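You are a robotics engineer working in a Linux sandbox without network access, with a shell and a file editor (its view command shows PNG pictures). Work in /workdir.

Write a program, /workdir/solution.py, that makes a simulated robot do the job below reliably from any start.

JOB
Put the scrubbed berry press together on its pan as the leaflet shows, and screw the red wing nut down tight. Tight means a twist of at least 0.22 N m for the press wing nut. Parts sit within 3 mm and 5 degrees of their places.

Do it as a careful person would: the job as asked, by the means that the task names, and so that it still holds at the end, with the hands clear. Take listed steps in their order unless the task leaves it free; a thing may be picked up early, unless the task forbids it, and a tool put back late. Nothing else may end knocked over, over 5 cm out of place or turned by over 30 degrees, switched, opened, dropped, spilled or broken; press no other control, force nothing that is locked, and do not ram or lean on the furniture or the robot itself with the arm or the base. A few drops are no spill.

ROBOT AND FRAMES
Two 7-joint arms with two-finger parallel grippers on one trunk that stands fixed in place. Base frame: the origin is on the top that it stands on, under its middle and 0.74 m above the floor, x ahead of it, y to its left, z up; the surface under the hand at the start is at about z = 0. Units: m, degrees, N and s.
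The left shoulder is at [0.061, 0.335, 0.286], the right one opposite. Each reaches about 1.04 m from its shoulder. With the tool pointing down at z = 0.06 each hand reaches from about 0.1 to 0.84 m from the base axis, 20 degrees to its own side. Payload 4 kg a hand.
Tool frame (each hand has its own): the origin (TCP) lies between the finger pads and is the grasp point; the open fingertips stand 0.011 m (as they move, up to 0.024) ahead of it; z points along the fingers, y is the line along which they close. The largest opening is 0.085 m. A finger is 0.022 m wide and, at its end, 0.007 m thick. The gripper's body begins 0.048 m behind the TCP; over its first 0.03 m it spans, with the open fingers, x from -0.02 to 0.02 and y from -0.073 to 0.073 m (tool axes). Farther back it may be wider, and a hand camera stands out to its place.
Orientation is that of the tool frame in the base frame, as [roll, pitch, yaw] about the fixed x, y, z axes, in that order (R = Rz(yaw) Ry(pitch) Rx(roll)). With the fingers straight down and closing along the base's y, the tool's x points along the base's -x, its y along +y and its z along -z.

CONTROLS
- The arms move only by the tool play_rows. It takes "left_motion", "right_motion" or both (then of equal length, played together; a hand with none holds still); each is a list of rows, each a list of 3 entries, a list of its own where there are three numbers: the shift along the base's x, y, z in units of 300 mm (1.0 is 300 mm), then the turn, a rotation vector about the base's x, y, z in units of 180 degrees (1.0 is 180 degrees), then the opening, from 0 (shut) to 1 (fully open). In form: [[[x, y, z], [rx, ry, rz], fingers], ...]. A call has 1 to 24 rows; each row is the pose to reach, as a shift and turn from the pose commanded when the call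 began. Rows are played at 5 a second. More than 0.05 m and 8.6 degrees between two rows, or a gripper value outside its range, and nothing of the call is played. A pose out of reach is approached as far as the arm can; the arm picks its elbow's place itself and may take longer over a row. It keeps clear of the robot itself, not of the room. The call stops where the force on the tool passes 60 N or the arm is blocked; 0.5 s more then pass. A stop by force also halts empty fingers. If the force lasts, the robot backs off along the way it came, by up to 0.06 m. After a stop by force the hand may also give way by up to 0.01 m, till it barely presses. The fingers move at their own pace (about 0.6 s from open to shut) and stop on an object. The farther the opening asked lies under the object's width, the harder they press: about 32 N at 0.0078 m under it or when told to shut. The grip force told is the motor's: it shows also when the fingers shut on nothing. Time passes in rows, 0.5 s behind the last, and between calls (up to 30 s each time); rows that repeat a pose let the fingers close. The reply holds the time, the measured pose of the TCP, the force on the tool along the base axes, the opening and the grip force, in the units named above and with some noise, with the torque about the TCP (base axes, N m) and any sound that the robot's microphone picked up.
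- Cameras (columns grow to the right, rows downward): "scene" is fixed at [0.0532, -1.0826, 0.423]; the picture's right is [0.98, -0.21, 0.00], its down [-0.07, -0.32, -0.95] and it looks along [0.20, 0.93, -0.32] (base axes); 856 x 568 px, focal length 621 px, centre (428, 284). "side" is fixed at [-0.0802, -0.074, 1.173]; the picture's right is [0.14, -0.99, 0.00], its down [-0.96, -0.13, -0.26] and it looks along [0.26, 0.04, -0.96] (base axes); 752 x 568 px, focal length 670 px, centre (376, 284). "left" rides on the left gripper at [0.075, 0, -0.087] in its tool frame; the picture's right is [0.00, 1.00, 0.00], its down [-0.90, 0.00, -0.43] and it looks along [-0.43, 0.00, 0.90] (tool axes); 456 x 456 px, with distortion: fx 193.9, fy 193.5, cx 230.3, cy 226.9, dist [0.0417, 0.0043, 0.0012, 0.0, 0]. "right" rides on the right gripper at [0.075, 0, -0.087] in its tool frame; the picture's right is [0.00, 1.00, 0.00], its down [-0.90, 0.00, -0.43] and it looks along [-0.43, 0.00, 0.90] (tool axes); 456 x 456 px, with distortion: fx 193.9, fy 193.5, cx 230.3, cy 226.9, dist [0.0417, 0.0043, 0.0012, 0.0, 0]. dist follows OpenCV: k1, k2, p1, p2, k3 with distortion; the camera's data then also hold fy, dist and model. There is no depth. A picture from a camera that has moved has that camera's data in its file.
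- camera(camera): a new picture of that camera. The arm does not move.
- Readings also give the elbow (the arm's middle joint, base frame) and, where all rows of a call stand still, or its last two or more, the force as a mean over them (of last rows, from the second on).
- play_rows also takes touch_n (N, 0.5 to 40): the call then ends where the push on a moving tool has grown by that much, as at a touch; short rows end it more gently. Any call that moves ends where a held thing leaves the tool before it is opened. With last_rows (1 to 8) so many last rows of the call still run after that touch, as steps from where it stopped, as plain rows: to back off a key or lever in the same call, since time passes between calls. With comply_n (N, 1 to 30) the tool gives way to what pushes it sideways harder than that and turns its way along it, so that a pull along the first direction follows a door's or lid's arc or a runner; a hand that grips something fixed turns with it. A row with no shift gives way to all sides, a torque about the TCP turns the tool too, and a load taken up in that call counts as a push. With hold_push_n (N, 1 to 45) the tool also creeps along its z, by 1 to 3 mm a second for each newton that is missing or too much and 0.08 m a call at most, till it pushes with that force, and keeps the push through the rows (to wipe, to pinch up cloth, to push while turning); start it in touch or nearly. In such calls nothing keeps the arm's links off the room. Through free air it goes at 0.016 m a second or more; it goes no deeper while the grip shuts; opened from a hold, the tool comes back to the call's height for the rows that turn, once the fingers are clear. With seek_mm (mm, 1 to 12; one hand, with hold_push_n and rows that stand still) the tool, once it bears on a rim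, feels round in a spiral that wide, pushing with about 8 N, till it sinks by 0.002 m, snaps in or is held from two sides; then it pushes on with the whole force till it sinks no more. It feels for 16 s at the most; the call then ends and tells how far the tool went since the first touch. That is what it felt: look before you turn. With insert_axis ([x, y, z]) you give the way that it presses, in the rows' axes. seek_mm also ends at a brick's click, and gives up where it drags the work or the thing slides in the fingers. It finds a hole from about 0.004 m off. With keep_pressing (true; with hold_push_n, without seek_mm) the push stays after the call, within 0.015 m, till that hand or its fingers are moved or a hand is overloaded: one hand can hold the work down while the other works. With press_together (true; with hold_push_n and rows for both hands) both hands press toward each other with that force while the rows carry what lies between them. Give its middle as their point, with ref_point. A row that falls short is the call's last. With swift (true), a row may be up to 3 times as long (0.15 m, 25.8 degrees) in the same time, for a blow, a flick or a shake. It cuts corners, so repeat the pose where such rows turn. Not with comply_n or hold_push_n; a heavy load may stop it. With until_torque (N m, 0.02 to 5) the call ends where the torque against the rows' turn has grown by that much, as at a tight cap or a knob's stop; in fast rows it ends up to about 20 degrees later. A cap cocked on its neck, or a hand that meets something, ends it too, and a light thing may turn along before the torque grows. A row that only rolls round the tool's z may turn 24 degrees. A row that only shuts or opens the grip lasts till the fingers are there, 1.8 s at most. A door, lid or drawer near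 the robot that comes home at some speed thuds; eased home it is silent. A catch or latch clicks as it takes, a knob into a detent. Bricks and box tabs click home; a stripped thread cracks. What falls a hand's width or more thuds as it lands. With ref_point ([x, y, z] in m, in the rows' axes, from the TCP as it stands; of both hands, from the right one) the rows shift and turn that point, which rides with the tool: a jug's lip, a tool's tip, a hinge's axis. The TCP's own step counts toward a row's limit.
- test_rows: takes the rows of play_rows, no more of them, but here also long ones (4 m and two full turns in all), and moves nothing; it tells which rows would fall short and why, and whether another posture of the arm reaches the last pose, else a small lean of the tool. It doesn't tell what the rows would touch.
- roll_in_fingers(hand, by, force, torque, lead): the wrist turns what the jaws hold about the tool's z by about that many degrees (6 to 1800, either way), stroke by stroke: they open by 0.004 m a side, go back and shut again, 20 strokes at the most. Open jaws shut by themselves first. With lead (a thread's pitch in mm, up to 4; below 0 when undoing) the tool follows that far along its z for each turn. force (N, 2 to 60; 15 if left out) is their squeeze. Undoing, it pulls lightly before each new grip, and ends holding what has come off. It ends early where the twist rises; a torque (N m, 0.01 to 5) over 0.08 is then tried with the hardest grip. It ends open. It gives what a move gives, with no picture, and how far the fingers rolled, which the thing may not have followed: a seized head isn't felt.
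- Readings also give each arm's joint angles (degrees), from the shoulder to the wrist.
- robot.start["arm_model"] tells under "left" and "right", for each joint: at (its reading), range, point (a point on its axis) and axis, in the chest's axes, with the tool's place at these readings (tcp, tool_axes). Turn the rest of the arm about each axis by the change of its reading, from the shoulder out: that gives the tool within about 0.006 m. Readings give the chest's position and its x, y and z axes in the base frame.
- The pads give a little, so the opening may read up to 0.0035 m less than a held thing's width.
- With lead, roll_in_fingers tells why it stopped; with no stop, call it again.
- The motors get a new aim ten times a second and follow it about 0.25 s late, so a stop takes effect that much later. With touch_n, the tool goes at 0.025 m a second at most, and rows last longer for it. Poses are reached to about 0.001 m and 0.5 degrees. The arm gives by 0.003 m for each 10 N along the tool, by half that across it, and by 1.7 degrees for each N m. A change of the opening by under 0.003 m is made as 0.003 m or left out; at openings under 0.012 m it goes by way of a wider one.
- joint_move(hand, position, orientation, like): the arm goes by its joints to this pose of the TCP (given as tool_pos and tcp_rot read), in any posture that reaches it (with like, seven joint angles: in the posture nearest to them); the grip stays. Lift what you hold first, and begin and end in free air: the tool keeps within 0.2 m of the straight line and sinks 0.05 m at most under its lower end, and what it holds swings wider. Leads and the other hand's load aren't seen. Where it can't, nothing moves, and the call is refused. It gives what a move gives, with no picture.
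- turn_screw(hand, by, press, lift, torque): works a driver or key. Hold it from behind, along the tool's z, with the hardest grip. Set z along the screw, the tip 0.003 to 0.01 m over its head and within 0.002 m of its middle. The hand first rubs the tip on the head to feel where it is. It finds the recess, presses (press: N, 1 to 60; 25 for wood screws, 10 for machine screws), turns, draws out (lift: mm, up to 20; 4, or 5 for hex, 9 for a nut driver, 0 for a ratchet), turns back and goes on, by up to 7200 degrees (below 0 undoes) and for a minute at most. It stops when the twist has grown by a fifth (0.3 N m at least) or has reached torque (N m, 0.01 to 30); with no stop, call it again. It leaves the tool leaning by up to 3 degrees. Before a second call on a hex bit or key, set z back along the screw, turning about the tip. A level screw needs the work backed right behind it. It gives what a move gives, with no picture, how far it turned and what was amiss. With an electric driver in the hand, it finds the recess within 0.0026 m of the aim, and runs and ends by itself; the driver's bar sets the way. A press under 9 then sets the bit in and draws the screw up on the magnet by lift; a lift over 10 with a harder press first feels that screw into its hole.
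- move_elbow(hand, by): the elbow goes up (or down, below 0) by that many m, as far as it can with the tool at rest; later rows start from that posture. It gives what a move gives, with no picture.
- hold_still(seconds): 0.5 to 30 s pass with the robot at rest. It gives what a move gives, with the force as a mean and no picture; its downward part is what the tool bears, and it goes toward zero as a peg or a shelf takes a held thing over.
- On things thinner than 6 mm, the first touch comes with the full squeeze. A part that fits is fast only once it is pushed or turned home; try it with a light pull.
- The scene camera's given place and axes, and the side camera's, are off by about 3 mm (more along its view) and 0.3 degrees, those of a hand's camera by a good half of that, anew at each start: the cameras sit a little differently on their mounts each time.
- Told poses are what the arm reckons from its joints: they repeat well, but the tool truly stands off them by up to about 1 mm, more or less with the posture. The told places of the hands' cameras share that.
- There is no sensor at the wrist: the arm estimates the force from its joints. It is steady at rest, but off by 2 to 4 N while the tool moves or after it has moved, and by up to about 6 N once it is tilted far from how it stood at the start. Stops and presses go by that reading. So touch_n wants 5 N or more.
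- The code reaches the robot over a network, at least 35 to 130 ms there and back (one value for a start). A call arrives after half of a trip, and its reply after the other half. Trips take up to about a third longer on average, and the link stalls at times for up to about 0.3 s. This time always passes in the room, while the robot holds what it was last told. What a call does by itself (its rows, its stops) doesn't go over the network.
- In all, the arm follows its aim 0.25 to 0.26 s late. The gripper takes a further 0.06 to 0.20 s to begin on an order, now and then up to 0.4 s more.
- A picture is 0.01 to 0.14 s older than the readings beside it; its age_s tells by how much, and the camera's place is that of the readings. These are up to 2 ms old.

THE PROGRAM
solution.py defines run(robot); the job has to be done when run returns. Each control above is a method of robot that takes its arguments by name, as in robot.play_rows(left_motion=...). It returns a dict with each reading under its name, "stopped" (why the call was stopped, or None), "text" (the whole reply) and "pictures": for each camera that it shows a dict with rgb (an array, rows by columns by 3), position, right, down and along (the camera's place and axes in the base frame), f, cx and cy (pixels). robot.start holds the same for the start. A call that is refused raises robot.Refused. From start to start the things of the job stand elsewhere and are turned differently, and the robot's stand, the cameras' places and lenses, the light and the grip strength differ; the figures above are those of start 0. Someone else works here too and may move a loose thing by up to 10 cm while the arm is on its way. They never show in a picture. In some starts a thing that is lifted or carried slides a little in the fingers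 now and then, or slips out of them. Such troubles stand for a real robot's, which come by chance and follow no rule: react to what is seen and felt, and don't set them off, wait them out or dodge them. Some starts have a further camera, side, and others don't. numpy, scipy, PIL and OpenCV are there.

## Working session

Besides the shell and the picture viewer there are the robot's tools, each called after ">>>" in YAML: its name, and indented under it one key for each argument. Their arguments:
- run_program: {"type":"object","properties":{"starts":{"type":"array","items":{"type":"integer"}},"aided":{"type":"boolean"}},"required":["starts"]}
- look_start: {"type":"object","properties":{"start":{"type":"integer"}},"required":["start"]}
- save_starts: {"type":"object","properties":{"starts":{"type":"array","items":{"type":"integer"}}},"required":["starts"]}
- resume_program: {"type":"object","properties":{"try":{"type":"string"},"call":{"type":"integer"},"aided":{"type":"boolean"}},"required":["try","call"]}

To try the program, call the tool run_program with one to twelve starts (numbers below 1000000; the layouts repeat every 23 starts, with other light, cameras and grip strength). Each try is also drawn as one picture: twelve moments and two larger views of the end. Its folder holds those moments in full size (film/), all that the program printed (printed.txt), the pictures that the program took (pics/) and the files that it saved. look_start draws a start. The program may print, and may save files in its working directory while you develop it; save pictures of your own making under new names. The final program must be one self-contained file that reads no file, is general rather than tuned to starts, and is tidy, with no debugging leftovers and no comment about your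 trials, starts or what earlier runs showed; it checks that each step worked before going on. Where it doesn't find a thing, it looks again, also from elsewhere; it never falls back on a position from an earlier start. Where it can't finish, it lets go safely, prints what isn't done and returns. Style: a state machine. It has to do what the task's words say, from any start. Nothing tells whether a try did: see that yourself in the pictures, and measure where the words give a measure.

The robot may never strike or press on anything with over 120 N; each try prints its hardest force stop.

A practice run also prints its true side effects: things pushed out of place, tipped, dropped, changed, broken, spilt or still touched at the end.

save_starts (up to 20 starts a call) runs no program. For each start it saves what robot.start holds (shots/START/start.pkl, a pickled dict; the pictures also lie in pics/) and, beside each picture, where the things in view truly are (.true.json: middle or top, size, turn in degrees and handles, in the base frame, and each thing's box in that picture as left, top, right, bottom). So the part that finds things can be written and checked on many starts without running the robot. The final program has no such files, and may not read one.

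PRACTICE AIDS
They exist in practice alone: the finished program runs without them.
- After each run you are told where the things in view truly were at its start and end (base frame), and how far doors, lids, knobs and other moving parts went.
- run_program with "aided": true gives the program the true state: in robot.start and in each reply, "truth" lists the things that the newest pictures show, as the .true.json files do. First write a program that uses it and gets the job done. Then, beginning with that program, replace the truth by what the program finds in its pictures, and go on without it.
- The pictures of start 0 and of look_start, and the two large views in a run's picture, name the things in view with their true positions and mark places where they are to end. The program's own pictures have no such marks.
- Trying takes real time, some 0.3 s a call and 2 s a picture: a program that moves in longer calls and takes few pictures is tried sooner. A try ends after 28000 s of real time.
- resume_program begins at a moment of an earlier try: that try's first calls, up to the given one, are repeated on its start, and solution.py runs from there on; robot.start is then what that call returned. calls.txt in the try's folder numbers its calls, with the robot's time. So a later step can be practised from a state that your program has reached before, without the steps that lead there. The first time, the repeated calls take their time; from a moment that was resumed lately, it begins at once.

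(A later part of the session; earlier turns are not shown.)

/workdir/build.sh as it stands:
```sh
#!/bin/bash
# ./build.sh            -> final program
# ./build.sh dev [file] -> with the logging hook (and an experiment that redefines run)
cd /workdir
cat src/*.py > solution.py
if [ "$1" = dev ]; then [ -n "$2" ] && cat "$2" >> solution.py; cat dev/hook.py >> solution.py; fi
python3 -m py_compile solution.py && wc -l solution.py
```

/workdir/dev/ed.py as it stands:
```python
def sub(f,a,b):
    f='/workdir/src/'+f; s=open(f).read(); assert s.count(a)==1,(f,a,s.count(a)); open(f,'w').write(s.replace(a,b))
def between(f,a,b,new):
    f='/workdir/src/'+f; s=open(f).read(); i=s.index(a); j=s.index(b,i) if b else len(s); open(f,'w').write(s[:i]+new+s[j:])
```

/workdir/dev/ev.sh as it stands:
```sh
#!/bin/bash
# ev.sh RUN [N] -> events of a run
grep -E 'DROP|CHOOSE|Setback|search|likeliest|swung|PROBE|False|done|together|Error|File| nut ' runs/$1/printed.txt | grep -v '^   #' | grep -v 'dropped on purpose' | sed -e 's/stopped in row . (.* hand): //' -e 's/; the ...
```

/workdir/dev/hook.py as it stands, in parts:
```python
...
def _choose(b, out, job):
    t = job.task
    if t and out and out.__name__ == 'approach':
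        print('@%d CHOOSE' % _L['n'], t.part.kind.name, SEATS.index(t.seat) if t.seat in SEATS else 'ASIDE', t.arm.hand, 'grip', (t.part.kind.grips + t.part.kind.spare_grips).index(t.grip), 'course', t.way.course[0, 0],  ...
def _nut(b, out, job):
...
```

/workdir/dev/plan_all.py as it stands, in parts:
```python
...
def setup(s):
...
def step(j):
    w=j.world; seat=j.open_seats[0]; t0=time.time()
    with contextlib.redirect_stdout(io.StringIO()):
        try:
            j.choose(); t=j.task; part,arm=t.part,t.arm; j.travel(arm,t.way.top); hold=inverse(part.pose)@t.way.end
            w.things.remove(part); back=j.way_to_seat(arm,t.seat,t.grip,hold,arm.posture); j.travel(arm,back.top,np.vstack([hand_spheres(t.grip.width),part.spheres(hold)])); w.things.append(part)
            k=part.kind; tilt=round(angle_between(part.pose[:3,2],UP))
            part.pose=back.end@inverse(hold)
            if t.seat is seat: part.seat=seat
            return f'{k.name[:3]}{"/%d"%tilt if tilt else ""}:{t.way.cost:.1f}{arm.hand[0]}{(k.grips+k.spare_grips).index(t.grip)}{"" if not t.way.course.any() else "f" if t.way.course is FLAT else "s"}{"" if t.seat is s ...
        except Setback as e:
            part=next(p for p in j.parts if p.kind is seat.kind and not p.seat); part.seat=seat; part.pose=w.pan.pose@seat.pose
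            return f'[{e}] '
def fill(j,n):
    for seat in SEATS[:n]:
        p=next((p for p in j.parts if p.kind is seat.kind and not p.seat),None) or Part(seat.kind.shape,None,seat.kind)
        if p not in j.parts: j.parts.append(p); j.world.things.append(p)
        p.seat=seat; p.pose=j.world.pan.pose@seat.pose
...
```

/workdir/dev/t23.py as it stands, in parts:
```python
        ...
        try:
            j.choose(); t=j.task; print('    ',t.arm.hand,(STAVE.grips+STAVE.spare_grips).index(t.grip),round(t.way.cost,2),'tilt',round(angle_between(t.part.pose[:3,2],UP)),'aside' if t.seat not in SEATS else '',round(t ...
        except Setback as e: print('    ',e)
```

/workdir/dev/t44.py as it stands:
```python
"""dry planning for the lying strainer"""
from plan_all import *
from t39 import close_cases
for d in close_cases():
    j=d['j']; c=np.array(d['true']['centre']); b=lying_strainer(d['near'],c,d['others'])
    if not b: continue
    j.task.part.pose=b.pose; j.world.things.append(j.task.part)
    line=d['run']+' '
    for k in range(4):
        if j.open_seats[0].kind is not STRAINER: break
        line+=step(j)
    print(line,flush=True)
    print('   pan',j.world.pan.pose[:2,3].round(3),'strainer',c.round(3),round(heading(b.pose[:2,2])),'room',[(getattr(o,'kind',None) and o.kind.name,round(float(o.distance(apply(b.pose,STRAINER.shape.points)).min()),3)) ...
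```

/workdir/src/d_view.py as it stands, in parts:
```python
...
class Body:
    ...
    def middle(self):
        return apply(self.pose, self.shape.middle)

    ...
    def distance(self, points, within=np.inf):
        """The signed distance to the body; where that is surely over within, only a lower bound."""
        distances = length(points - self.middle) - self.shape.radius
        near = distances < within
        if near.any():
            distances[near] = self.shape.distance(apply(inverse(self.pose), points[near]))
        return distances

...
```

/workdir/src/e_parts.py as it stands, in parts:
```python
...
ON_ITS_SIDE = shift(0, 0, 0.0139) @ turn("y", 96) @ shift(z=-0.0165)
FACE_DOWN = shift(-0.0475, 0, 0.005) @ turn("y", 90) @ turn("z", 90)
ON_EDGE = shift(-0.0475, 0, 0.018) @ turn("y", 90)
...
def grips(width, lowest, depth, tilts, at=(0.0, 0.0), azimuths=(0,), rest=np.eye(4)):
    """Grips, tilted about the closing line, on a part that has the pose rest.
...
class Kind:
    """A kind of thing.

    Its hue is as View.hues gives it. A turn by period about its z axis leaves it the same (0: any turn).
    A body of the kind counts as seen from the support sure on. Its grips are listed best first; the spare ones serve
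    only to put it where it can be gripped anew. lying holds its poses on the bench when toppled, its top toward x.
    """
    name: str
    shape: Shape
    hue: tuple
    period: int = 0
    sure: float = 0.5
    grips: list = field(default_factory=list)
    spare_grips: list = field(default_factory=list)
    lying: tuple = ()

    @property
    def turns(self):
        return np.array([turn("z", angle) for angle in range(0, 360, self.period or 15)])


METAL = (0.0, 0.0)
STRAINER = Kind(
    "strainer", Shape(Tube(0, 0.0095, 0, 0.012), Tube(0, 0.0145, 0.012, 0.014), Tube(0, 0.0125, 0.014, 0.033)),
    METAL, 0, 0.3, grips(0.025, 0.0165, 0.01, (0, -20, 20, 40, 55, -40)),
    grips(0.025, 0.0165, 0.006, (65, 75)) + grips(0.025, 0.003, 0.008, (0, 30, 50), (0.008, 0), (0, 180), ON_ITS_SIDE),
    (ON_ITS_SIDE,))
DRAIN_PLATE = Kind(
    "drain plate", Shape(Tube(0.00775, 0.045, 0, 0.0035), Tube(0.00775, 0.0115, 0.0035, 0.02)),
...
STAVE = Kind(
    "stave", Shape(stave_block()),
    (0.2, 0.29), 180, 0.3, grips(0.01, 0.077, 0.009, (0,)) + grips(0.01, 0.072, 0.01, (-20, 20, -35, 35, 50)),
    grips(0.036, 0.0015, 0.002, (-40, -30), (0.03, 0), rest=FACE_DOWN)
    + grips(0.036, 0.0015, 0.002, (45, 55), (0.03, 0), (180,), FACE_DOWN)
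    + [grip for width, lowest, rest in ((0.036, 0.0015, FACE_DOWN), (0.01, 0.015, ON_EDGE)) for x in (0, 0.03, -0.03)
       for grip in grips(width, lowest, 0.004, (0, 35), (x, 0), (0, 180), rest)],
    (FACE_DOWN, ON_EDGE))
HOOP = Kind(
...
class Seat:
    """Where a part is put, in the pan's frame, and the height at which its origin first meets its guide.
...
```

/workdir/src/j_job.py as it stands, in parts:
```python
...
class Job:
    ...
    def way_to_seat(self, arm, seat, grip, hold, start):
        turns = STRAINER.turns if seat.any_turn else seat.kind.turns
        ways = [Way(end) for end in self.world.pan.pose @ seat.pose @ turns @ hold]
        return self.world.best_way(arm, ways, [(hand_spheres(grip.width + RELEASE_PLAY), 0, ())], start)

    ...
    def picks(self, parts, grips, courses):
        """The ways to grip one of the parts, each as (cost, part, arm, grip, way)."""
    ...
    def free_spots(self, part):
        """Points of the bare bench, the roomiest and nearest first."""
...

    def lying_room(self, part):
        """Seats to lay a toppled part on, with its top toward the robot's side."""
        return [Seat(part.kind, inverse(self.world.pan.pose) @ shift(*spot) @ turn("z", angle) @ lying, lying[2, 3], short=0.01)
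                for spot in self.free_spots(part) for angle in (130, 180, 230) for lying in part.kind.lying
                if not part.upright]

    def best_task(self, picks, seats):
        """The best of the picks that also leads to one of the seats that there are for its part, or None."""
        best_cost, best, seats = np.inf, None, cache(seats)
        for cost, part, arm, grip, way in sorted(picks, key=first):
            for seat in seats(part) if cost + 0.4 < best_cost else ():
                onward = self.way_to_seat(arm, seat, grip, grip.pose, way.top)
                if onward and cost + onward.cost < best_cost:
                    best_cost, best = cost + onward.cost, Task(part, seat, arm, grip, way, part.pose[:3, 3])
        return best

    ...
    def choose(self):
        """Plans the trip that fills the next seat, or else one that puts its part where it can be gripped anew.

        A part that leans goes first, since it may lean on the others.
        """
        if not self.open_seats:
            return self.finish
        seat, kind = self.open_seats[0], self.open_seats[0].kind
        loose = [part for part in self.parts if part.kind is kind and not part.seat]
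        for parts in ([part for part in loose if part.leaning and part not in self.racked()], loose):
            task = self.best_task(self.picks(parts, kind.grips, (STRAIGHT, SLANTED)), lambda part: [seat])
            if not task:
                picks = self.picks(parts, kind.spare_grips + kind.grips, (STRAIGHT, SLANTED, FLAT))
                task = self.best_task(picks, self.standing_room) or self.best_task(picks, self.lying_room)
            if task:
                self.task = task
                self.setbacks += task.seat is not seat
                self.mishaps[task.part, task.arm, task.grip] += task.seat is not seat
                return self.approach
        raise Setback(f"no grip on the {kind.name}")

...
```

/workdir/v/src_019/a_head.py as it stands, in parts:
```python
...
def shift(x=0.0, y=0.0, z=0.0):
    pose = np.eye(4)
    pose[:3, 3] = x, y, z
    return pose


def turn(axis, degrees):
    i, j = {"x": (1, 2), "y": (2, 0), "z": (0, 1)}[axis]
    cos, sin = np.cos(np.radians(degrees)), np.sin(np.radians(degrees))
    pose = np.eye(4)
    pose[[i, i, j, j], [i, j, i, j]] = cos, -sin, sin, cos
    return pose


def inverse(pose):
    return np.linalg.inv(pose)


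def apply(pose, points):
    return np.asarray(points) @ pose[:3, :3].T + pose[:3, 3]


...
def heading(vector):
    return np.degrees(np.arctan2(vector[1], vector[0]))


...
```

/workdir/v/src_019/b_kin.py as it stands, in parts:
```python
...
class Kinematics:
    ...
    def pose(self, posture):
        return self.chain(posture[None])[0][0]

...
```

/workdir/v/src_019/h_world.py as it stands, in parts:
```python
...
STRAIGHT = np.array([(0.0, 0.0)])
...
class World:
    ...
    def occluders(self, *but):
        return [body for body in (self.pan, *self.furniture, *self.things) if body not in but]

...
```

```bash
cd /workdir/dev && python3 - <<'EOF'
from ed import *
between('e_parts.py','    A body of the kind counts as seen','    @property\n    def turns','''    A body of the kind counts as seen from the support sure on. Its grips are listed best first; the spare ones serve
    only to stand it where it can be gripped anew. lying holds its poses on the bench when toppled, its top toward x,
    and with the lying grips it can be laid down another way.
    """
    name: str
    shape: Shape
    hue: tuple
    period: int = 0
    sure: float = 0.5
    grips: list = field(default_factory=list)
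    spare_grips: list = field(default_factory=list)
    lying: tuple = ()
    lying_grips: list = field(default_factory=list)

''')
between('e_parts.py','    METAL, 0, 0.3, grips(0.025','DRAIN_PLATE = ','''    METAL, 0, 0.3, grips(0.025, 0.0165, 0.01, (0, -20, 20, 40, 55, -40)), grips(0.025, 0.0165, 0.006, (65, -40, 75)),
    (ON_ITS_SIDE,), grips(0.025, 0.003, 0.008, (0, 30), (0.008, 0), (0, 180), ON_ITS_SIDE))
''')
sub('e_parts.py','''(180,), FACE_DOWN)
    + [grip for width, lowest, rest in ((0.036, 0.0015, FACE_DOWN), (0.01, 0.015, ON_EDGE)) for x in (0, 0.03, -0.03)
       for grip in grips(width, lowest, 0.004, (0, 35), (x, 0), (0, 180), rest)],
    (FACE_DOWN, ON_EDGE))''','''(180,), FACE_DOWN),
    (FACE_DOWN, ON_EDGE),
    [grip for width, lowest, rest in ((0.036, 0.0015, FACE_DOWN), (0.01, 0.015, ON_EDGE)) for x in (0, 0.03, -0.03)
     for grip in grips(width, lowest, 0.004, (0, 35), (x, 0), (0, 180), rest)])''')
between('j_job.py','    def lying_room','    def best_task','''    def lying_room(self, part):
        """Seats to lay a toppled part on, from which it can be picked up with a grip that would stand it up."""
        kind, to_pan = part.kind, inverse(self.world.pan.pose)
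        seats = [Seat(kind, to_pan @ shift(*spot) @ turn("z", angle) @ lying, lying[2, 3], short=0.01)
                 for spot in self.free_spots(part) for angle in range(0, 360, 60) for lying in kind.lying]
        return [seat for seat in seats if not part.upright and any(
            self.way_to_seat(arm, seat, grip, grip.pose, arm.posture)
            for grip in kind.spare_grips + kind.grips for arm in self.arms)]

''')
sub('j_job.py','self.picks(parts, kind.spare_grips + kind.grips, (STRAIGHT','self.picks(parts, kind.spare_grips + kind.lying_grips + kind.grips, (STRAIGHT')
EOF
sed -i 's/(t.part.kind.grips + t.part.kind.spare_grips)/(t.part.kind.grips + t.part.kind.spare_grips + t.part.kind.lying_grips)/' hook.py
sed -i 's/(k.grips+k.spare_grips)/(k.grips+k.spare_grips+k.lying_grips)/' plan_all.py; sed -i 's/(STAVE.grips+STAVE.spare_grips)/(STAVE.grips+STAVE.spare_grips+STAVE.lying_grips)/' t23.py
cat > t46.py <<'EOF'
"""Monte-Carlo: lying strainer / stave plans"""
from plan_all import *
K={'strainer':STRAINER,'stave':STAVE}[sys.argv[1]]
for s in map(int,sys.argv[2:]):
    rng=np.random.default_rng(s)
    for rep in range(2):
        j=setup(s); fill(j,0 if K is STRAINER else 6+rep*4); p=next(p for p in j.parts if p.kind is K and not p.seat); home=p.middle*[1,1,0]
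        while True:
            p.pose=shift(*(home+apply(turn('z',rng.uniform(0,360)),(rng.uniform(0,0.08) if K is STRAINER else rng.uniform(0.06,0.15),0,0))))@turn('z',rng.uniform(0,360))@K.lying[0]
            if min(o.distance(p.points).min() for o in j.world.occluders(p))>0.003: break
        if K is STAVE:
            for q in j.parts:
                if q.kind is K and q is not p and not q.seat: q.kind=replace(K)
        line=f'{s} {p.middle[:2].round(2)} {round(heading(p.pose[:2,2]))} '
        for k in range(5):
            if p.seat: break
            line+=step(j)
        print(line,flush=True)
EOF
python3 t44.py | grep -v pan; (python3 t46.py strainer 0 1 2 3 4 5 6 7 > /tmp/a.txt &  python3 t46.py strainer 8 9 10 11 12 13 14 15 > /tmp/b.txt; wait; cat /tmp/a.txt /tmp/b.txt)
```

```text
021_start3 str/96:1.0r6[ASIDE] str:0.6r0 
021_start13 str/96:0.9r11[LAY] str/96:1.6r5 
021_start17 str/96:1.2r11[LAY] str/96:0.7r9[LAY] str/96:0.7r4 
021_start22 str/96:1.4r5 
0 [ 0.1  -0.13] 15 str/96:0.8l8[LAY] str/96:1.0l5 
0 [ 0.18 -0.11] -31 [no grip on the strainer] 
1 [ 0.12 -0.28] 52 str/96:1.5l8s[LAY] str/96:0.7l5 
1 [ 0.22 -0.28] 152 str/96:1.3l9[LAY] str/96:0.9l5 
2 [0.13 0.3 ] -67 [no grip on the strainer] 
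2 [0.17 0.31] -98 str/96:1.8r8s[LAY] str/96:1.0r5 
3 [ 0.46 -0.3 ] -72 str/96:0.8r5 
3 [ 0.43 -0.31] 156 str/96:0.7l6[ASIDE] str:0.6r0 
4 [ 0.32 -0.12] 136 str/96:1.2r5 
4 [ 0.28 -0.16] -46 str/96:1.0r4 
5 [ 0.5 -0. ] -174 str/96:0.8r8[LAY] str/96:0.9r5 
5 [0.49 0.03] 177 str/96:0.7r9[LAY] str/96:1.2r5 
6 [ 0.02 -0.18] 133 str/96:1.2l9[LAY] str/96:0.8l6[ASIDE] str:0.6r0 
6 [-0.01 -0.11] -132 str/96:2.2r5s 
7 [ 0.28 -0.21] -46 str/96:1.1r5 
7 [ 0.34 -0.23] -73 str/96:0.8r5 
8 [ 0.22 -0.22] 141 str/96:0.8l6[ASIDE] str:0.7r0 
8 [ 0.17 -0.14] 39 str/96:0.9l9[LAY] str/96:0.5l8[LAY] str/96:0.7l6[ASIDE] str:0.7r0 
9 [ 0.31 -0.43] -143 str/96:1.8r5 
9 [ 0.3  -0.47] -30 str/96:0.9r6[ASIDE] str:0.8r0 
10 [0.16 0.05] -62 str/96:0.8l8[LAY] str/96:0.5l6[ASIDE] str:0.8l0 
10 [0.17 0.09] 49 [no grip on the strainer] 
11 [ 0.48 -0.11] -143 str/96:0.9l8[LAY] str/96:1.0l4 
11 [ 0.46 -0.14] -26 str/96:0.9r10[LAY] str/96:0.6r8[LAY] str/96:0.5r6[ASIDE] str:0.7r0 
12 [ 0.17 -0.08] 68 [no grip on the strainer] 
12 [ 0.18 -0.13] 83 str/96:1.2l10[LAY] str/96:0.8l8[LAY] str/96:0.5l8[LAY] str/96:0.6l6[ASIDE] str:0.6r0 
13 [ 0.31 -0.18] -19 str/96:0.7r6[ASIDE] str:0.8r1 
13 [ 0.31 -0.18] -32 str/96:0.8r6[ASIDE] str:0.9r1 
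14 [ 0.34 -0.24] 23 str/96:1.0r6[ASIDE] str:0.6r0 
14 [ 0.36 -0.26] 144 str/96:0.8l6[ASIDE] str:0.6r0 
15 [0.15 0.07] 124 str/96:1.1r8[LAY] str/96:1.4r6[ASIDE] str:0.7r0 
15 [0.17 0.1 ] 165 str/96:1.2r6[ASIDE] str:0.7r0 
```

```bash
cd /workdir && ./build.sh dev dev/x6.py
```

```text
2144 solution.py
```

>>> run_program:
  starts: [3,5,9,11,13,14,20,22]
  aided: true

```text
start 3: the program ran to its end; ended at 667 s after 328 calls; force stops 0; side effects: none; picture: runs/022_start3/film.png
truly, at the start (base frame, m): outlet strainer middle [0.439, -0.308, 0.018], turned 55.0 degrees; drain plate middle [0.152, -0.012, 0.01], turned 16.0 degrees; wooden press plate middle [0.274, -0.279, 0.015], turned 176.0 degrees; spacer block middle [0.447, -0.162, 0.011], turned -21.0 degrees; spacer block middle [0.104, -0.127, 0.011], turned 95.0 degrees; spacer block middle [0.345, -0.518, 0.011], turned -53.0 degrees; thrust collar middle [0.194, -0.165, 0.005], turned 70.0 degrees; oak stave middle [0.327, 0.184, 0.054], turned -76.0 degrees; oak stave middle [0.372, 0.195, 0.054], turned -76.0 degrees; oak stave middle [0.417, 0.205, 0.054], turned -76.0 degrees; oak stave middle [0.461, 0.216, 0.054], turned -76.0 degrees; oak stave middle [0.343, 0.12, 0.054], turned -76.0 degrees; oak stave middle [0.387, 0.13, 0.054], turned -76.0 degrees; oak stave middle [0.432, 0.141, 0.054], turned -76.0 degrees; oak stave middle [0.477, 0.152, 0.054], turned -76.0 degrees; basket hoop middle [0.31, 0.385, 0.022], turned -127.0 degrees
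truly, at the end (base frame, m): outlet strainer middle [0.292, -0.182, 0.018], turned 24.0 degrees; drain plate middle [0.152, -0.012, 0.01], turned 16.0 degrees; wooden press plate middle [0.274, -0.279, 0.015], turned 176.0 degrees; spacer block middle [0.447, -0.162, 0.011], turned -21.0 degrees; spacer block middle [0.104, -0.127, 0.011], turned 95.0 degrees; spacer block middle [0.345, -0.518, 0.011], turned -53.0 degrees; thrust collar middle [0.194, -0.165, 0.005], turned 70.0 degrees; oak stave middle [0.327, 0.184, 0.054], turned -76.0 degrees; oak stave middle [0.372, 0.195, 0.054], turned -76.0 degrees; oak stave middle [0.417, 0.205, 0.054], turned -76.0 degrees; oak stave middle [0.461, 0.216, 0.054], turned -76.0 degrees; oak stave middle [0.343, 0.12, 0.054], turned -76.0 degrees; oak stave middle [0.387, 0.13, 0.054], turned -76.0 degrees; oak stave middle [0.432, 0.141, 0.054], turned -76.0 degrees; oak stave middle [0.477, 0.152, 0.054], turned -76.0 degrees; basket hoop middle [0.31, 0.385, 0.022], turned -127.0 degrees

start 5: the program ran to its end; ended at 459 s after 234 calls; force stops 0; side effects: none; picture: runs/022_start5/film.png
truly, at the start (base frame, m): outlet strainer middle [0.477, 0.059, 0.018], turned 63.0 degrees; drain plate middle [0.06, -0.195, 0.01], turned 84.0 degrees; wooden press plate middle [0.369, -0.35, 0.015], turned 43.0 degrees; spacer block middle [0.333, -0.186, 0.011], turned -112.0 degrees; spacer block middle [0.189, 0.001, 0.011], turned -167.0 degrees; spacer block middle [0.229, -0.1, 0.011], turned -179.0 degrees; thrust collar middle [0.418, -0.112, 0.005], turned 163.0 degrees; oak stave middle [0.334, 0.313, 0.054], turned -92.0 degrees; oak stave middle [0.38, 0.312, 0.054], turned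 -92.0 degrees; oak stave middle [0.426, 0.31, 0.054], turned -92.0 degrees; oak stave middle [0.472, 0.309, 0.054], turned -92.0 degrees; oak stave middle [0.332, 0.247, 0.054], turned -92.0 degrees; oak stave middle [0.378, 0.246, 0.054], turned -92.0 degrees; oak stave middle [0.424, 0.244, 0.054], turned -92.0 degrees; oak stave middle [0.47, 0.243, 0.054], turned -92.0 degrees; basket hoop middle [0.207, 0.549, 0.022], turned 119.0 degrees
truly, at the end (base frame, m): outlet strainer middle [0.225, 0.075, 0.061], turned -179.0 degrees; drain plate middle [0.06, -0.195, 0.01], turned 84.0 degrees; wooden press plate middle [0.369, -0.35, 0.015], turned 43.0 degrees; spacer block middle [0.333, -0.186, 0.011], turned -112.0 degrees; spacer block middle [0.189, 0.001, 0.011], turned -167.0 degrees; spacer block middle [0.229, -0.1, 0.011], turned -179.0 degrees; thrust collar middle [0.418, -0.112, 0.005], turned 163.0 degrees; oak stave middle [0.334, 0.313, 0.054], turned -92.0 degrees; oak stave middle [0.38, 0.312, 0.054], turned -92.0 degrees; oak stave middle [0.426, 0.31, 0.054], turned -92.0 degrees; oak stave middle [0.472, 0.309, 0.054], turned -92.0 degrees; oak stave middle [0.332, 0.247, 0.054], turned -92.0 degrees; oak stave middle [0.378, 0.246, 0.054], turned -92.0 degrees; oak stave middle [0.424, 0.244, 0.054], turned -92.0 degrees; oak stave middle [0.47, 0.243, 0.054], turned -92.0 degrees; basket hoop middle [0.207, 0.549, 0.022], turned 119.0 degrees

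start 9: the program ran to its end; ended at 256 s after 123 calls; force stops 0; side effects: none; picture: runs/022_start9/film.png
truly, at the start (base frame, m): outlet strainer middle [0.295, -0.41, 0.018], turned 120.0 degrees; drain plate middle [0.278, -0.276, 0.01], turned -35.0 degrees; wooden press plate middle [0.589, -0.309, 0.015], turned 123.0 degrees; spacer block middle [0.471, -0.489, 0.011], turned -54.0 degrees; spacer block middle [0.139, -0.196, 0.011], turned -97.0 degrees; spacer block middle [0.304, -0.603, 0.011], turned 104.0 degrees; thrust collar middle [0.433, -0.209, 0.005], turned 96.0 degrees; oak stave middle [0.166, 0.128, 0.054], turned -73.0 degrees; oak stave middle [0.21, 0.141, 0.054], turned -73.0 degrees; oak stave middle [0.254, 0.155, 0.054], turned -73.0 degrees; oak stave middle [0.298, 0.168, 0.054], turned -73.0 degrees; oak stave middle [0.185, 0.065, 0.054], turned -73.0 degrees; oak stave middle [0.229, 0.078, 0.054], turned -73.0 degrees; oak stave middle [0.273, 0.091, 0.054], turned -73.0 degrees; oak stave middle [0.317, 0.105, 0.054], turned -73.0 degrees; basket hoop middle [0.363, 0.316, 0.022], turned 29.0 degrees
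truly, at the end (base frame, m): outlet strainer middle [0.224, -0.076, 0.061], turned -44.0 degrees; drain plate middle [0.278, -0.276, 0.01], turned -35.0 degrees; wooden press plate middle [0.589, -0.309, 0.015], turned 123.0 degrees; spacer block middle [0.471, -0.489, 0.011], turned -54.0 degrees; spacer block middle [0.139, -0.196, 0.011], turned -97.0 degrees; spacer block middle [0.304, -0.603, 0.011], turned 104.0 degrees; thrust collar middle [0.433, -0.209, 0.005], turned 96.0 degrees; oak stave middle [0.166, 0.128, 0.054], turned -73.0 degrees; oak stave middle [0.21, 0.141, 0.054], turned -73.0 degrees; oak stave middle [0.254, 0.155, 0.054], turned -73.0 degrees; oak stave middle [0.298, 0.168, 0.054], turned -73.0 degrees; oak stave middle [0.185, 0.065, 0.054], turned -73.0 degrees; oak stave middle [0.229, 0.078, 0.054], turned -73.0 degrees; oak stave middle [0.273, 0.091, 0.054], turned -73.0 degrees; oak stave middle [0.317, 0.105, 0.054], turned -73.0 degrees; basket hoop middle [0.363, 0.316, 0.022], turned 29.0 degrees

start 11: the program ran to its end; ended at 738 s after 351 calls; force stops 0; side effects: none; picture: runs/022_start11/film.png
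truly, at the start (base frame, m): outlet strainer middle [0.449, -0.141, 0.018], turned -162.0 degrees; drain plate middle [0.18, -0.311, 0.01], turned 178.0 degrees; wooden press plate middle [0.409, -0.538, 0.015], turned -115.0 degrees; spacer block middle [0.105, -0.068, 0.011], turned -144.0 degrees; spacer block middle [0.215, -0.505, 0.011], turned 44.0 degrees; spacer block middle [0.316, -0.398, 0.011], turned -44.0 degrees; thrust collar middle [0.321, -0.249, 0.005], turned 5.0 degrees; oak stave middle [0.139, 0.095, 0.054], turned -75.0 degrees; oak stave middle [0.183, 0.107, 0.054], turned -75.0 degrees; oak stave middle [0.228, 0.119, 0.054], turned -75.0 degrees; oak stave middle [0.272, 0.131, 0.054], turned -75.0 degrees; oak stave middle [0.156, 0.031, 0.054], turned -75.0 degrees; oak stave middle [0.201, 0.044, 0.054], turned -75.0 degrees; oak stave middle [0.245, 0.056, 0.054], turned -75.0 degrees; oak stave middle [0.29, 0.068, 0.054], turned -75.0 degrees; basket hoop middle [0.358, 0.266, 0.022], turned 96.0 degrees
truly, at the end (base frame, m): outlet strainer middle [0.343, -0.186, 0.014], turned -65.0 degrees; drain plate middle [0.18, -0.311, 0.01], turned 178.0 degrees; wooden press plate middle [0.409, -0.538, 0.015], turned -115.0 degrees; spacer block middle [0.105, -0.068, 0.011], turned -144.0 degrees; spacer block middle [0.215, -0.505, 0.011], turned 44.0 degrees; spacer block middle [0.316, -0.398, 0.011], turned -44.0 degrees; thrust collar middle [0.321, -0.249, 0.005], turned 5.0 degrees; oak stave middle [0.139, 0.095, 0.054], turned -75.0 degrees; oak stave middle [0.183, 0.107, 0.054], turned -75.0 degrees; oak stave middle [0.228, 0.119, 0.054], turned -75.0 degrees; oak stave middle [0.272, 0.131, 0.054], turned -75.0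 degrees; oak stave middle [0.156, 0.031, 0.054], turned -75.0 degrees; oak stave middle [0.201, 0.044, 0.054], turned -75.0 degrees; oak stave middle [0.245, 0.056, 0.054], turned -75.0 degrees; oak stave middle [0.29, 0.068, 0.054], turned -75.0 degrees; basket hoop middle [0.358, 0.266, 0.022], turned 96.0 degrees

start 13: the program ran to its end; ended at 448 s after 226 calls; force stops 0; side effects: none; picture: runs/022_start13/film.png
truly, at the start (base frame, m): outlet strainer middle [0.306, -0.182, 0.018], turned 107.0 degrees; drain plate middle [0.112, -0.042, 0.01], turned 174.0 degrees; wooden press plate middle [0.45, -0.373, 0.015], turned 157.0 degrees; spacer block middle [0.444, -0.016, 0.011], turned -30.0 degrees; spacer block middle [0.365, -0.251, 0.011], turned 69.0 degrees; spacer block middle [0.535, -0.183, 0.011], turned -177.0 degrees; thrust collar middle [0.459, -0.172, 0.005], turned -4.0 degrees; oak stave middle [0.222, 0.337, 0.054], turned -99.0 degrees; oak stave middle [0.267, 0.33, 0.054], turned -99.0 degrees; oak stave middle [0.312, 0.322, 0.054], turned -99.0 degrees; oak stave middle [0.358, 0.315, 0.054], turned -99.0 degrees; oak stave middle [0.211, 0.272, 0.054], turned -99.0 degrees; oak stave middle [0.257, 0.265, 0.054], turned -99.0 degrees; oak stave middle [0.302, 0.257, 0.054], turned -99.0 degrees; oak stave middle [0.347, 0.25, 0.054], turned -99.0 degrees; basket hoop middle [0.254, 0.488, 0.022], turned -21.0 degrees
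truly, at the end (base frame, m): outlet strainer middle [0.225, 0.074, 0.061], turned 100.0 degrees; drain plate middle [0.112, -0.042, 0.01], turned 174.0 degrees; wooden press plate middle [0.45, -0.373, 0.015], turned 157.0 degrees; spacer block middle [0.444, -0.016, 0.011], turned -30.0 degrees; spacer block middle [0.365, -0.251, 0.011], turned 69.0 degrees; spacer block middle [0.535, -0.183, 0.011], turned -177.0 degrees; thrust collar middle [0.46, -0.173, 0.005], turned -3.0 degrees; oak stave middle [0.222, 0.337, 0.054], turned -99.0 degrees; oak stave middle [0.267, 0.33, 0.054], turned -99.0 degrees; oak stave middle [0.312, 0.322, 0.054], turned -99.0 degrees; oak stave middle [0.358, 0.315, 0.054], turned -99.0 degrees; oak stave middle [0.211, 0.272, 0.054], turned -99.0 degrees; oak stave middle [0.257, 0.265, 0.054], turned -99.0 degrees; oak stave middle [0.302, 0.257, 0.054], turned -99.0 degrees; oak stave middle [0.347, 0.25, 0.054], turned -99.0 degrees; basket hoop middle [0.254, 0.488, 0.022], turned -21.0 degrees

start 14: the program ran to its end; ended at 716 s after 341 calls; force stops 0; side effects: none; picture: runs/022_start14/film.png
truly, at the start (base frame, m): outlet strainer middle [0.395, -0.217, 0.018], turned 74.0 degrees; drain plate middle [0.188, -0.225, 0.01], turned 135.0 degrees; wooden press plate middle [0.27, -0.452, 0.015], turned 104.0 degrees; spacer block middle [0.414, -0.289, 0.011], turned 3.0 degrees; spacer block middle [0.572, -0.279, 0.011], turned 18.0 degrees; spacer block middle [0.124, -0.078, 0.011], turned -95.0 degrees; thrust collar middle [0.374, -0.478, 0.005], turned 164.0 degrees; oak stave middle [0.106, 0.237, 0.054], turned -88.0 degrees; oak stave middle [0.152, 0.239, 0.054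], turned -88.0 degrees; oak stave middle [0.198, 0.241, 0.054], turned -88.0 degrees; oak stave middle [0.244, 0.242, 0.054], turned -88.0 degrees; oak stave middle [0.109, 0.171, 0.054], turned -88.0 degrees; oak stave middle [0.155, 0.173, 0.054], turned -88.0 degrees; oak stave middle [0.201, 0.175, 0.054], turned -88.0 degrees; oak stave middle [0.247, 0.177, 0.054], turned -88.0 degrees; basket hoop middle [0.388, 0.412, 0.022], turned -146.0 degrees
truly, at the end (base frame, m): outlet strainer middle [0.259, 0.057, 0.014], turned 21.0 degrees; drain plate middle [0.188, -0.225, 0.01], turned 135.0 degrees; wooden press plate middle [0.27, -0.452, 0.015], turned 104.0 degrees; spacer block middle [0.414, -0.289, 0.011], turned 3.0 degrees; spacer block middle [0.572, -0.279, 0.011], turned 18.0 degrees; spacer block middle [0.124, -0.078, 0.011], turned -95.0 degrees; thrust collar middle [0.374, -0.478, 0.005], turned 164.0 degrees; oak stave middle [0.106, 0.237, 0.054], turned -88.0 degrees; oak stave middle [0.152, 0.239, 0.054], turned -88.0 degrees; oak stave middle [0.198, 0.241, 0.054], turned -88.0 degrees; oak stave middle [0.244, 0.242, 0.054], turned -88.0 degrees; oak stave middle [0.109, 0.171, 0.054], turned -88.0 degrees; oak stave middle [0.155, 0.173, 0.054], turned -88.0 degrees; oak stave middle [0.201, 0.175, 0.054], turned -88.0 degrees; oak stave middle [0.247, 0.177, 0.054], turned -88.0 degrees; basket hoop middle [0.388, 0.412, 0.022], turned -146.0 degrees

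start 20: the program ran to its end; ended at 354 s after 200 calls; force stops 0; side effects: none; picture: runs/022_start20/film.png
truly, at the start (base frame, m): outlet strainer middle [0.256, -0.198, 0.018], turned 45.0 degrees; drain plate middle [0.149, -0.038, 0.01], turned -16.0 degrees; wooden press plate middle [0.162, -0.182, 0.015], turned -162.0 degrees; spacer block middle [0.28, -0.032, 0.011], turned 119.0 degrees; spacer block middle [0.427, -0.004, 0.011], turned 65.0 degrees; spacer block middle [0.387, -0.215, 0.011], turned 126.0 degrees; thrust collar middle [0.53, -0.123, 0.005], turned 131.0 degrees; oak stave middle [0.272, 0.402, 0.054], turned -94.0 degrees; oak stave middle [0.317, 0.399, 0.054], turned -94.0 degrees; oak stave middle [0.363, 0.396, 0.054], turned -94.0 degrees; oak stave middle [0.409, 0.392, 0.054], turned -94.0 degrees; oak stave middle [0.267, 0.336, 0.054], turned -94.0 degrees; oak stave middle [0.313, 0.333, 0.054], turned -94.0 degrees; oak stave middle [0.359, 0.33, 0.054], turned -94.0 degrees; oak stave middle [0.405, 0.327, 0.054], turned -94.0 degrees; basket hoop middle [0.418, 0.62, 0.022], turned -35.0 degrees
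truly, at the end (base frame, m): outlet strainer middle [0.341, -0.222, 0.014], turned 159.0 degrees; drain plate middle [0.149, -0.038, 0.01], turned -16.0 degrees; wooden press plate middle [0.162, -0.182, 0.015], turned -162.0 degrees; spacer block middle [0.28, -0.032, 0.011], turned 119.0 degrees; spacer block middle [0.427, -0.004, 0.011], turned 65.0 degrees; spacer block middle [0.387, -0.215, 0.011], turned 126.0 degrees; thrust collar middle [0.53, -0.123, 0.005], turned 131.0 degrees; oak stave middle [0.272, 0.402, 0.054], turned -94.0 degrees; oak stave middle [0.317, 0.399, 0.054], turned -94.0 degrees; oak stave middle [0.363, 0.396, 0.054], turned -94.0 degrees; oak stave middle [0.409, 0.392, 0.054], turned -94.0 degrees; oak stave middle [0.267, 0.336, 0.054], turned -94.0 degrees; oak stave middle [0.313, 0.333, 0.054], turned -94.0 degrees; oak stave middle [0.359, 0.33, 0.054], turned -94.0 degrees; oak stave middle [0.405, 0.327, 0.054], turned -94.0 degrees; basket hoop middle [0.418, 0.62, 0.022], turned -35.0 degrees

start 22: the program ran to its end; ended at 295 s after 152 calls; force stops 0; side effects: none; picture: runs/022_start22/film.png
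truly, at the start (base frame, m): outlet strainer middle [0.456, -0.147, 0.018], turned -159.0 degrees; drain plate middle [0.158, -0.241, 0.01], turned 89.0 degrees; wooden press plate middle [0.176, -0.472, 0.015], turned -118.0 degrees; spacer block middle [0.333, -0.435, 0.011], turned -159.0 degrees; spacer block middle [0.213, -0.339, 0.011], turned -119.0 degrees; spacer block middle [0.386, -0.219, 0.011], turned -174.0 degrees; thrust collar middle [0.339, -0.323, 0.005], turned -115.0 degrees; oak stave middle [0.135, 0.111, 0.054], turned -66.0 degrees; oak stave middle [0.177, 0.129, 0.054], turned -66.0 degrees; oak stave middle [0.219, 0.148, 0.054], turned -66.0 degrees; oak stave middle [0.261, 0.166, 0.054], turned -66.0 degrees; oak stave middle [0.161, 0.05, 0.054], turned -66.0 degrees; oak stave middle [0.203, 0.069, 0.054], turned -66.0 degrees; oak stave middle [0.245, 0.087, 0.054], turned -66.0 degrees; oak stave middle [0.288, 0.105, 0.054], turned -66.0 degrees; basket hoop middle [0.372, 0.341, 0.022], turned -11.0 degrees
truly, at the end (base frame, m): outlet strainer middle [0.225, -0.075, 0.061], turned -93.0 degrees; drain plate middle [0.158, -0.241, 0.01], turned 89.0 degrees; wooden press plate middle [0.176, -0.472, 0.015], turned -118.0 degrees; spacer block middle [0.333, -0.435, 0.011], turned -159.0 degrees; spacer block middle [0.213, -0.339, 0.011], turned -119.0 degrees; spacer block middle [0.386, -0.219, 0.011], turned -174.0 degrees; thrust collar middle [0.339, -0.323, 0.005], turned -115.0 degrees; oak stave middle [0.135, 0.111, 0.054], turned -66.0 degrees; oak stave middle [0.177, 0.129, 0.054], turned -66.0 degrees; oak stave middle [0.219, 0.148, 0.054], turned -66.0 degrees; oak stave middle [0.261, 0.166, 0.054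], turned -66.0 degrees; oak stave middle [0.161, 0.05, 0.054], turned -66.0 degrees; oak stave middle [0.203, 0.069, 0.054], turned -66.0 degrees; oak stave middle [0.245, 0.087, 0.054], turned -66.0 degrees; oak stave middle [0.288, 0.105, 0.054], turned -66.0 degrees; basket hoop middle [0.372, 0.341, 0.022], turned -11.0 degrees
```

```bash
cd /workdir; for s in 3 11 14 20; do echo "== $s"; dev/ev.sh 022_start$s 36; done
```

```text
== 3
@37 found wing nut [[0.549, -0.391]]
@37 CHOOSE strainer 0 right grip 0 course 0.0 tilt 0 to tilt 0 cost 0.8 [439.4, -308.7]
@43 sight strainer False [-0.01, 63.0] [0.0, 0.0]
Setback in approach: the strainer is not where it was
@62 likeliest [(0.58, 141, 0), (0.02, 150, 0)]
likeliest truth [([0.388, -0.239, 0.018], 0, 71.0)]
@62 search strainer [387.8, -239.0, 16.5] tilt 0 err [-0.2, 0.0, -1.5] tilt 0
@62 CHOOSE strainer 0 right grip 0 course 0.0 tilt 0 to tilt 0 cost 0.8 [387.8, -239.0]
@72 DROP 0.03 [2.0, 1.8, 0.0, 2.6, 4.4, 0.2]
@91 likeliest [(0.49, 50, 0), (0.02, 149, 0)]
likeliest truth [([0.292, -0.182, 0.018], 0, 24.0)]
@91 search strainer [291.0, -181.9, 16.5] tilt 0 err [-1.0, 0.1, -1.5] tilt 0
Setback in choose: no grip on the strainer
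@108 likeliest [(0.37, 53, 0)]
likeliest truth [([0.292, -0.182, 0.018], 0, 24.0)]
Setback in search: the strainer was not found
@150 likeliest [(0.47, 39, 0)]
likeliest truth [([0.292, -0.182, 0.018], 0, 24.0)]
@150 search strainer [291.4, -182.4, 16.5] tilt 0 err [-0.6, -0.4, -1.5] tilt 0
Setback in choose: no grip on the strainer
@171 likeliest [(0.37, 37, 0)]
likeliest truth [([0.292, -0.182, 0.018], 0, 24.0)]
Setback in search: the strainer was not found
@214 likeliest [(0.0, 0, 0)]
likeliest truth [([0.292, -0.182, 0.018], 0, 24.0)]
Setback in search: the strainer was not found
@232 likeliest [(0.43, 52, 0)]
likeliest truth [([0.292, -0.182, 0.018], 0, 24.0)]
@232 search strainer [291.0, -181.8, 16.5] tilt 0 err [-1.0, 0.2, -1.5] tilt 0
Setback in choose: no grip on the strainer
@249 likeliest [(0.38, 51, 0)]
likeliest truth [([0.292, -0.182, 0.018], 0, 24.0)]
Setback in search: the strainer was not found
@304 likeliest [(0.0, 0, 0)]
likeliest truth [([0.292, -0.182, 0.018], 0, 24.0)]
Setback in search: the strainer was not found
== 11
@42 found wing nut [[0.494, -0.35]]
@42 CHOOSE strainer 0 left grip 0 course 0.0 tilt 0 to tilt 0 cost 0.8 [448.8, -142.3]
@54 DROP 0.03 [-3.3, 1.4, -0.0, -2.4, 0.8, -1.7]
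@76 likeliest [(0.58, 147, 0), (0.16, 148, 0)]
likeliest truth [([0.436, -0.168, 0.018], 0, -156.0)]
@76 search strainer [436.5, -168.9, 16.5] tilt 0 err [0.5, -0.9, -1.5] tilt 0
@76 CHOOSE strainer 0 left grip 1 course 0.0 tilt 0 to tilt 0 cost 0.6 [436.5, -168.9]
@86 DROP 0.03 [0.1, 0.4, -0.0, -2.0, 11.8, -0.8]
@106 likeliest [(0.04, 147, 0)]
likeliest truth [([0.343, -0.186, 0.014], 96, -65.0)]
Setback in search: the strainer was not found
@147 likeliest [(0.03, 143, 0)]
likeliest truth [([0.343, -0.186, 0.014], 96, -65.0)]
Setback in search: the strainer was not found
@186 likeliest [(0.03, 138, 0)]
likeliest truth [([0.343, -0.186, 0.014], 96, -65.0)]
Setback in search: the strainer was not found
@203 likeliest [(0.03, 148, 0)]
likeliest truth [([0.343, -0.186, 0.014], 96, -65.0)]
Setback in search: the arm took another posture
@238 likeliest [(0.03, 149, 0)]
likeliest truth [([0.343, -0.186, 0.014], 96, -65.0)]
Setback in search: the strainer was not found
@271 likeliest [(0.04, 90, 0)]
likeliest truth [([0.343, -0.186, 0.014], 96, -65.0)]
Setback in search: the strainer was not found
@289 likeliest [(0.03, 147, 0)]
likeliest truth [([0.343, -0.186, 0.014], 96, -65.0)]
Setback in search: the strainer was not found
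@328 likeliest [(0.0, 0, 0)]
likeliest truth [([0.343, -0.186, 0.014], 96, -65.0)]
Setback in search: the strainer was not found
Not done. Not in place: 1 x strainer.
== 14
@37 found wing nut [[0.384, -0.124]]
@37 CHOOSE strainer 0 right grip 0 course 0.0 tilt 0 to tilt 0 cost 0.7 [395.3, -217.7]
@47 DROP 0.04 [0.1, -1.3, -0.0, 6.2, -0.1, 0.1]
@67 likeliest [(0.01, 148, 0)]
likeliest truth [([0.259, 0.057, 0.014], 96, 21.0)]
Setback in search: the strainer was not found
@107 likeliest [(0.05, 74, 0)]
likeliest truth [([0.259, 0.057, 0.014], 96, 21.0)]
Setback in search: the strainer was not found
@153 likeliest [(0.02, 46, 0)]
likeliest truth [([0.259, 0.057, 0.014], 96, 21.0)]
Setback in search: the strainer was not found
@170 likeliest [(0.01, 148, 0)]
likeliest truth [([0.259, 0.057, 0.014], 96, 21.0)]
Setback in search: the arm took another posture
@195 likeliest [(0.01, 149, 0)]
likeliest truth [([0.259, 0.057, 0.014], 96, 21.0)]
Setback in search: the strainer was not found
@241 likeliest [(0.04, 55, 0)]
likeliest truth [([0.259, 0.057, 0.014], 96, 21.0)]
Setback in search: the strainer was not found
@259 likeliest [(0.01, 149, 0)]
likeliest truth [([0.259, 0.057, 0.014], 96, 21.0)]
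Setback in search: the strainer was not found
@316 likeliest [(0.0, 2, 0)]
likeliest truth [([0.259, 0.057, 0.014], 96, 21.0)]
Setback in search: the strainer was not found
Not done. Not in place: 1 x strainer.
== 20
@38 found wing nut [[0.571, -0.014]]
@38 CHOOSE strainer 0 right grip 1 course 0.0 tilt 0 to tilt 0 cost 0.8 [255.9, -197.9]
@47 DROP 0.04 [-1.8, 2.8, -0.0, 4.7, 8.0, 0.6]
likeliest truth [([0.341, -0.222, 0.014], 96, 159.0)]
@66 search strainer [340.0, -223.1, 13.9] tilt 96 err [-1.0, -1.1, -0.1] tilt 96
Setback in choose: no grip on the strainer
likeliest truth [([0.341, -0.222, 0.014], 96, 159.0)]
@83 search strainer [340.5, -223.9, 13.9] tilt 96 err [-0.5, -1.9, -0.1] tilt 96
Setback in choose: no grip on the strainer
likeliest truth [([0.341, -0.222, 0.014], 96, 159.0)]
@102 search strainer [339.1, -223.2, 13.9] tilt 96 err [-1.9, -1.2, -0.1] tilt 96
Setback in choose: no grip on the strainer
likeliest truth [([0.341, -0.222, 0.014], 96, 159.0)]
@121 search strainer [340.6, -222.9, 13.9] tilt 96 err [-0.4, -0.9, -0.1] tilt 96
Setback in choose: no grip on the strainer
likeliest truth [([0.341, -0.222, 0.014], 96, 159.0)]
@139 search strainer [340.2, -222.2, 13.9] tilt 96 err [-0.8, -0.2, -0.1] tilt 96
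Setback in choose: no grip on the strainer
likeliest truth [([0.341, -0.222, 0.014], 96, 159.0)]
@158 search strainer [339.9, -223.1, 13.9] tilt 96 err [-1.1, -1.1, -0.1] tilt 96
Setback in choose: no grip on the strainer
likeliest truth [([0.341, -0.222, 0.014], 96, 159.0)]
@177 search strainer [341.0, -223.2, 13.9] tilt 96 err [0.0, -1.2, -0.1] tilt 96
Setback in choose: no grip on the strainer
likeliest truth [([0.341, -0.222, 0.014], 96, 159.0)]
@196 search strainer [339.6, -222.9, 13.9] tilt 96 err [-1.4, -0.9, -0.1] tilt 96
Not done. Not in place: 1 x strainer.
```

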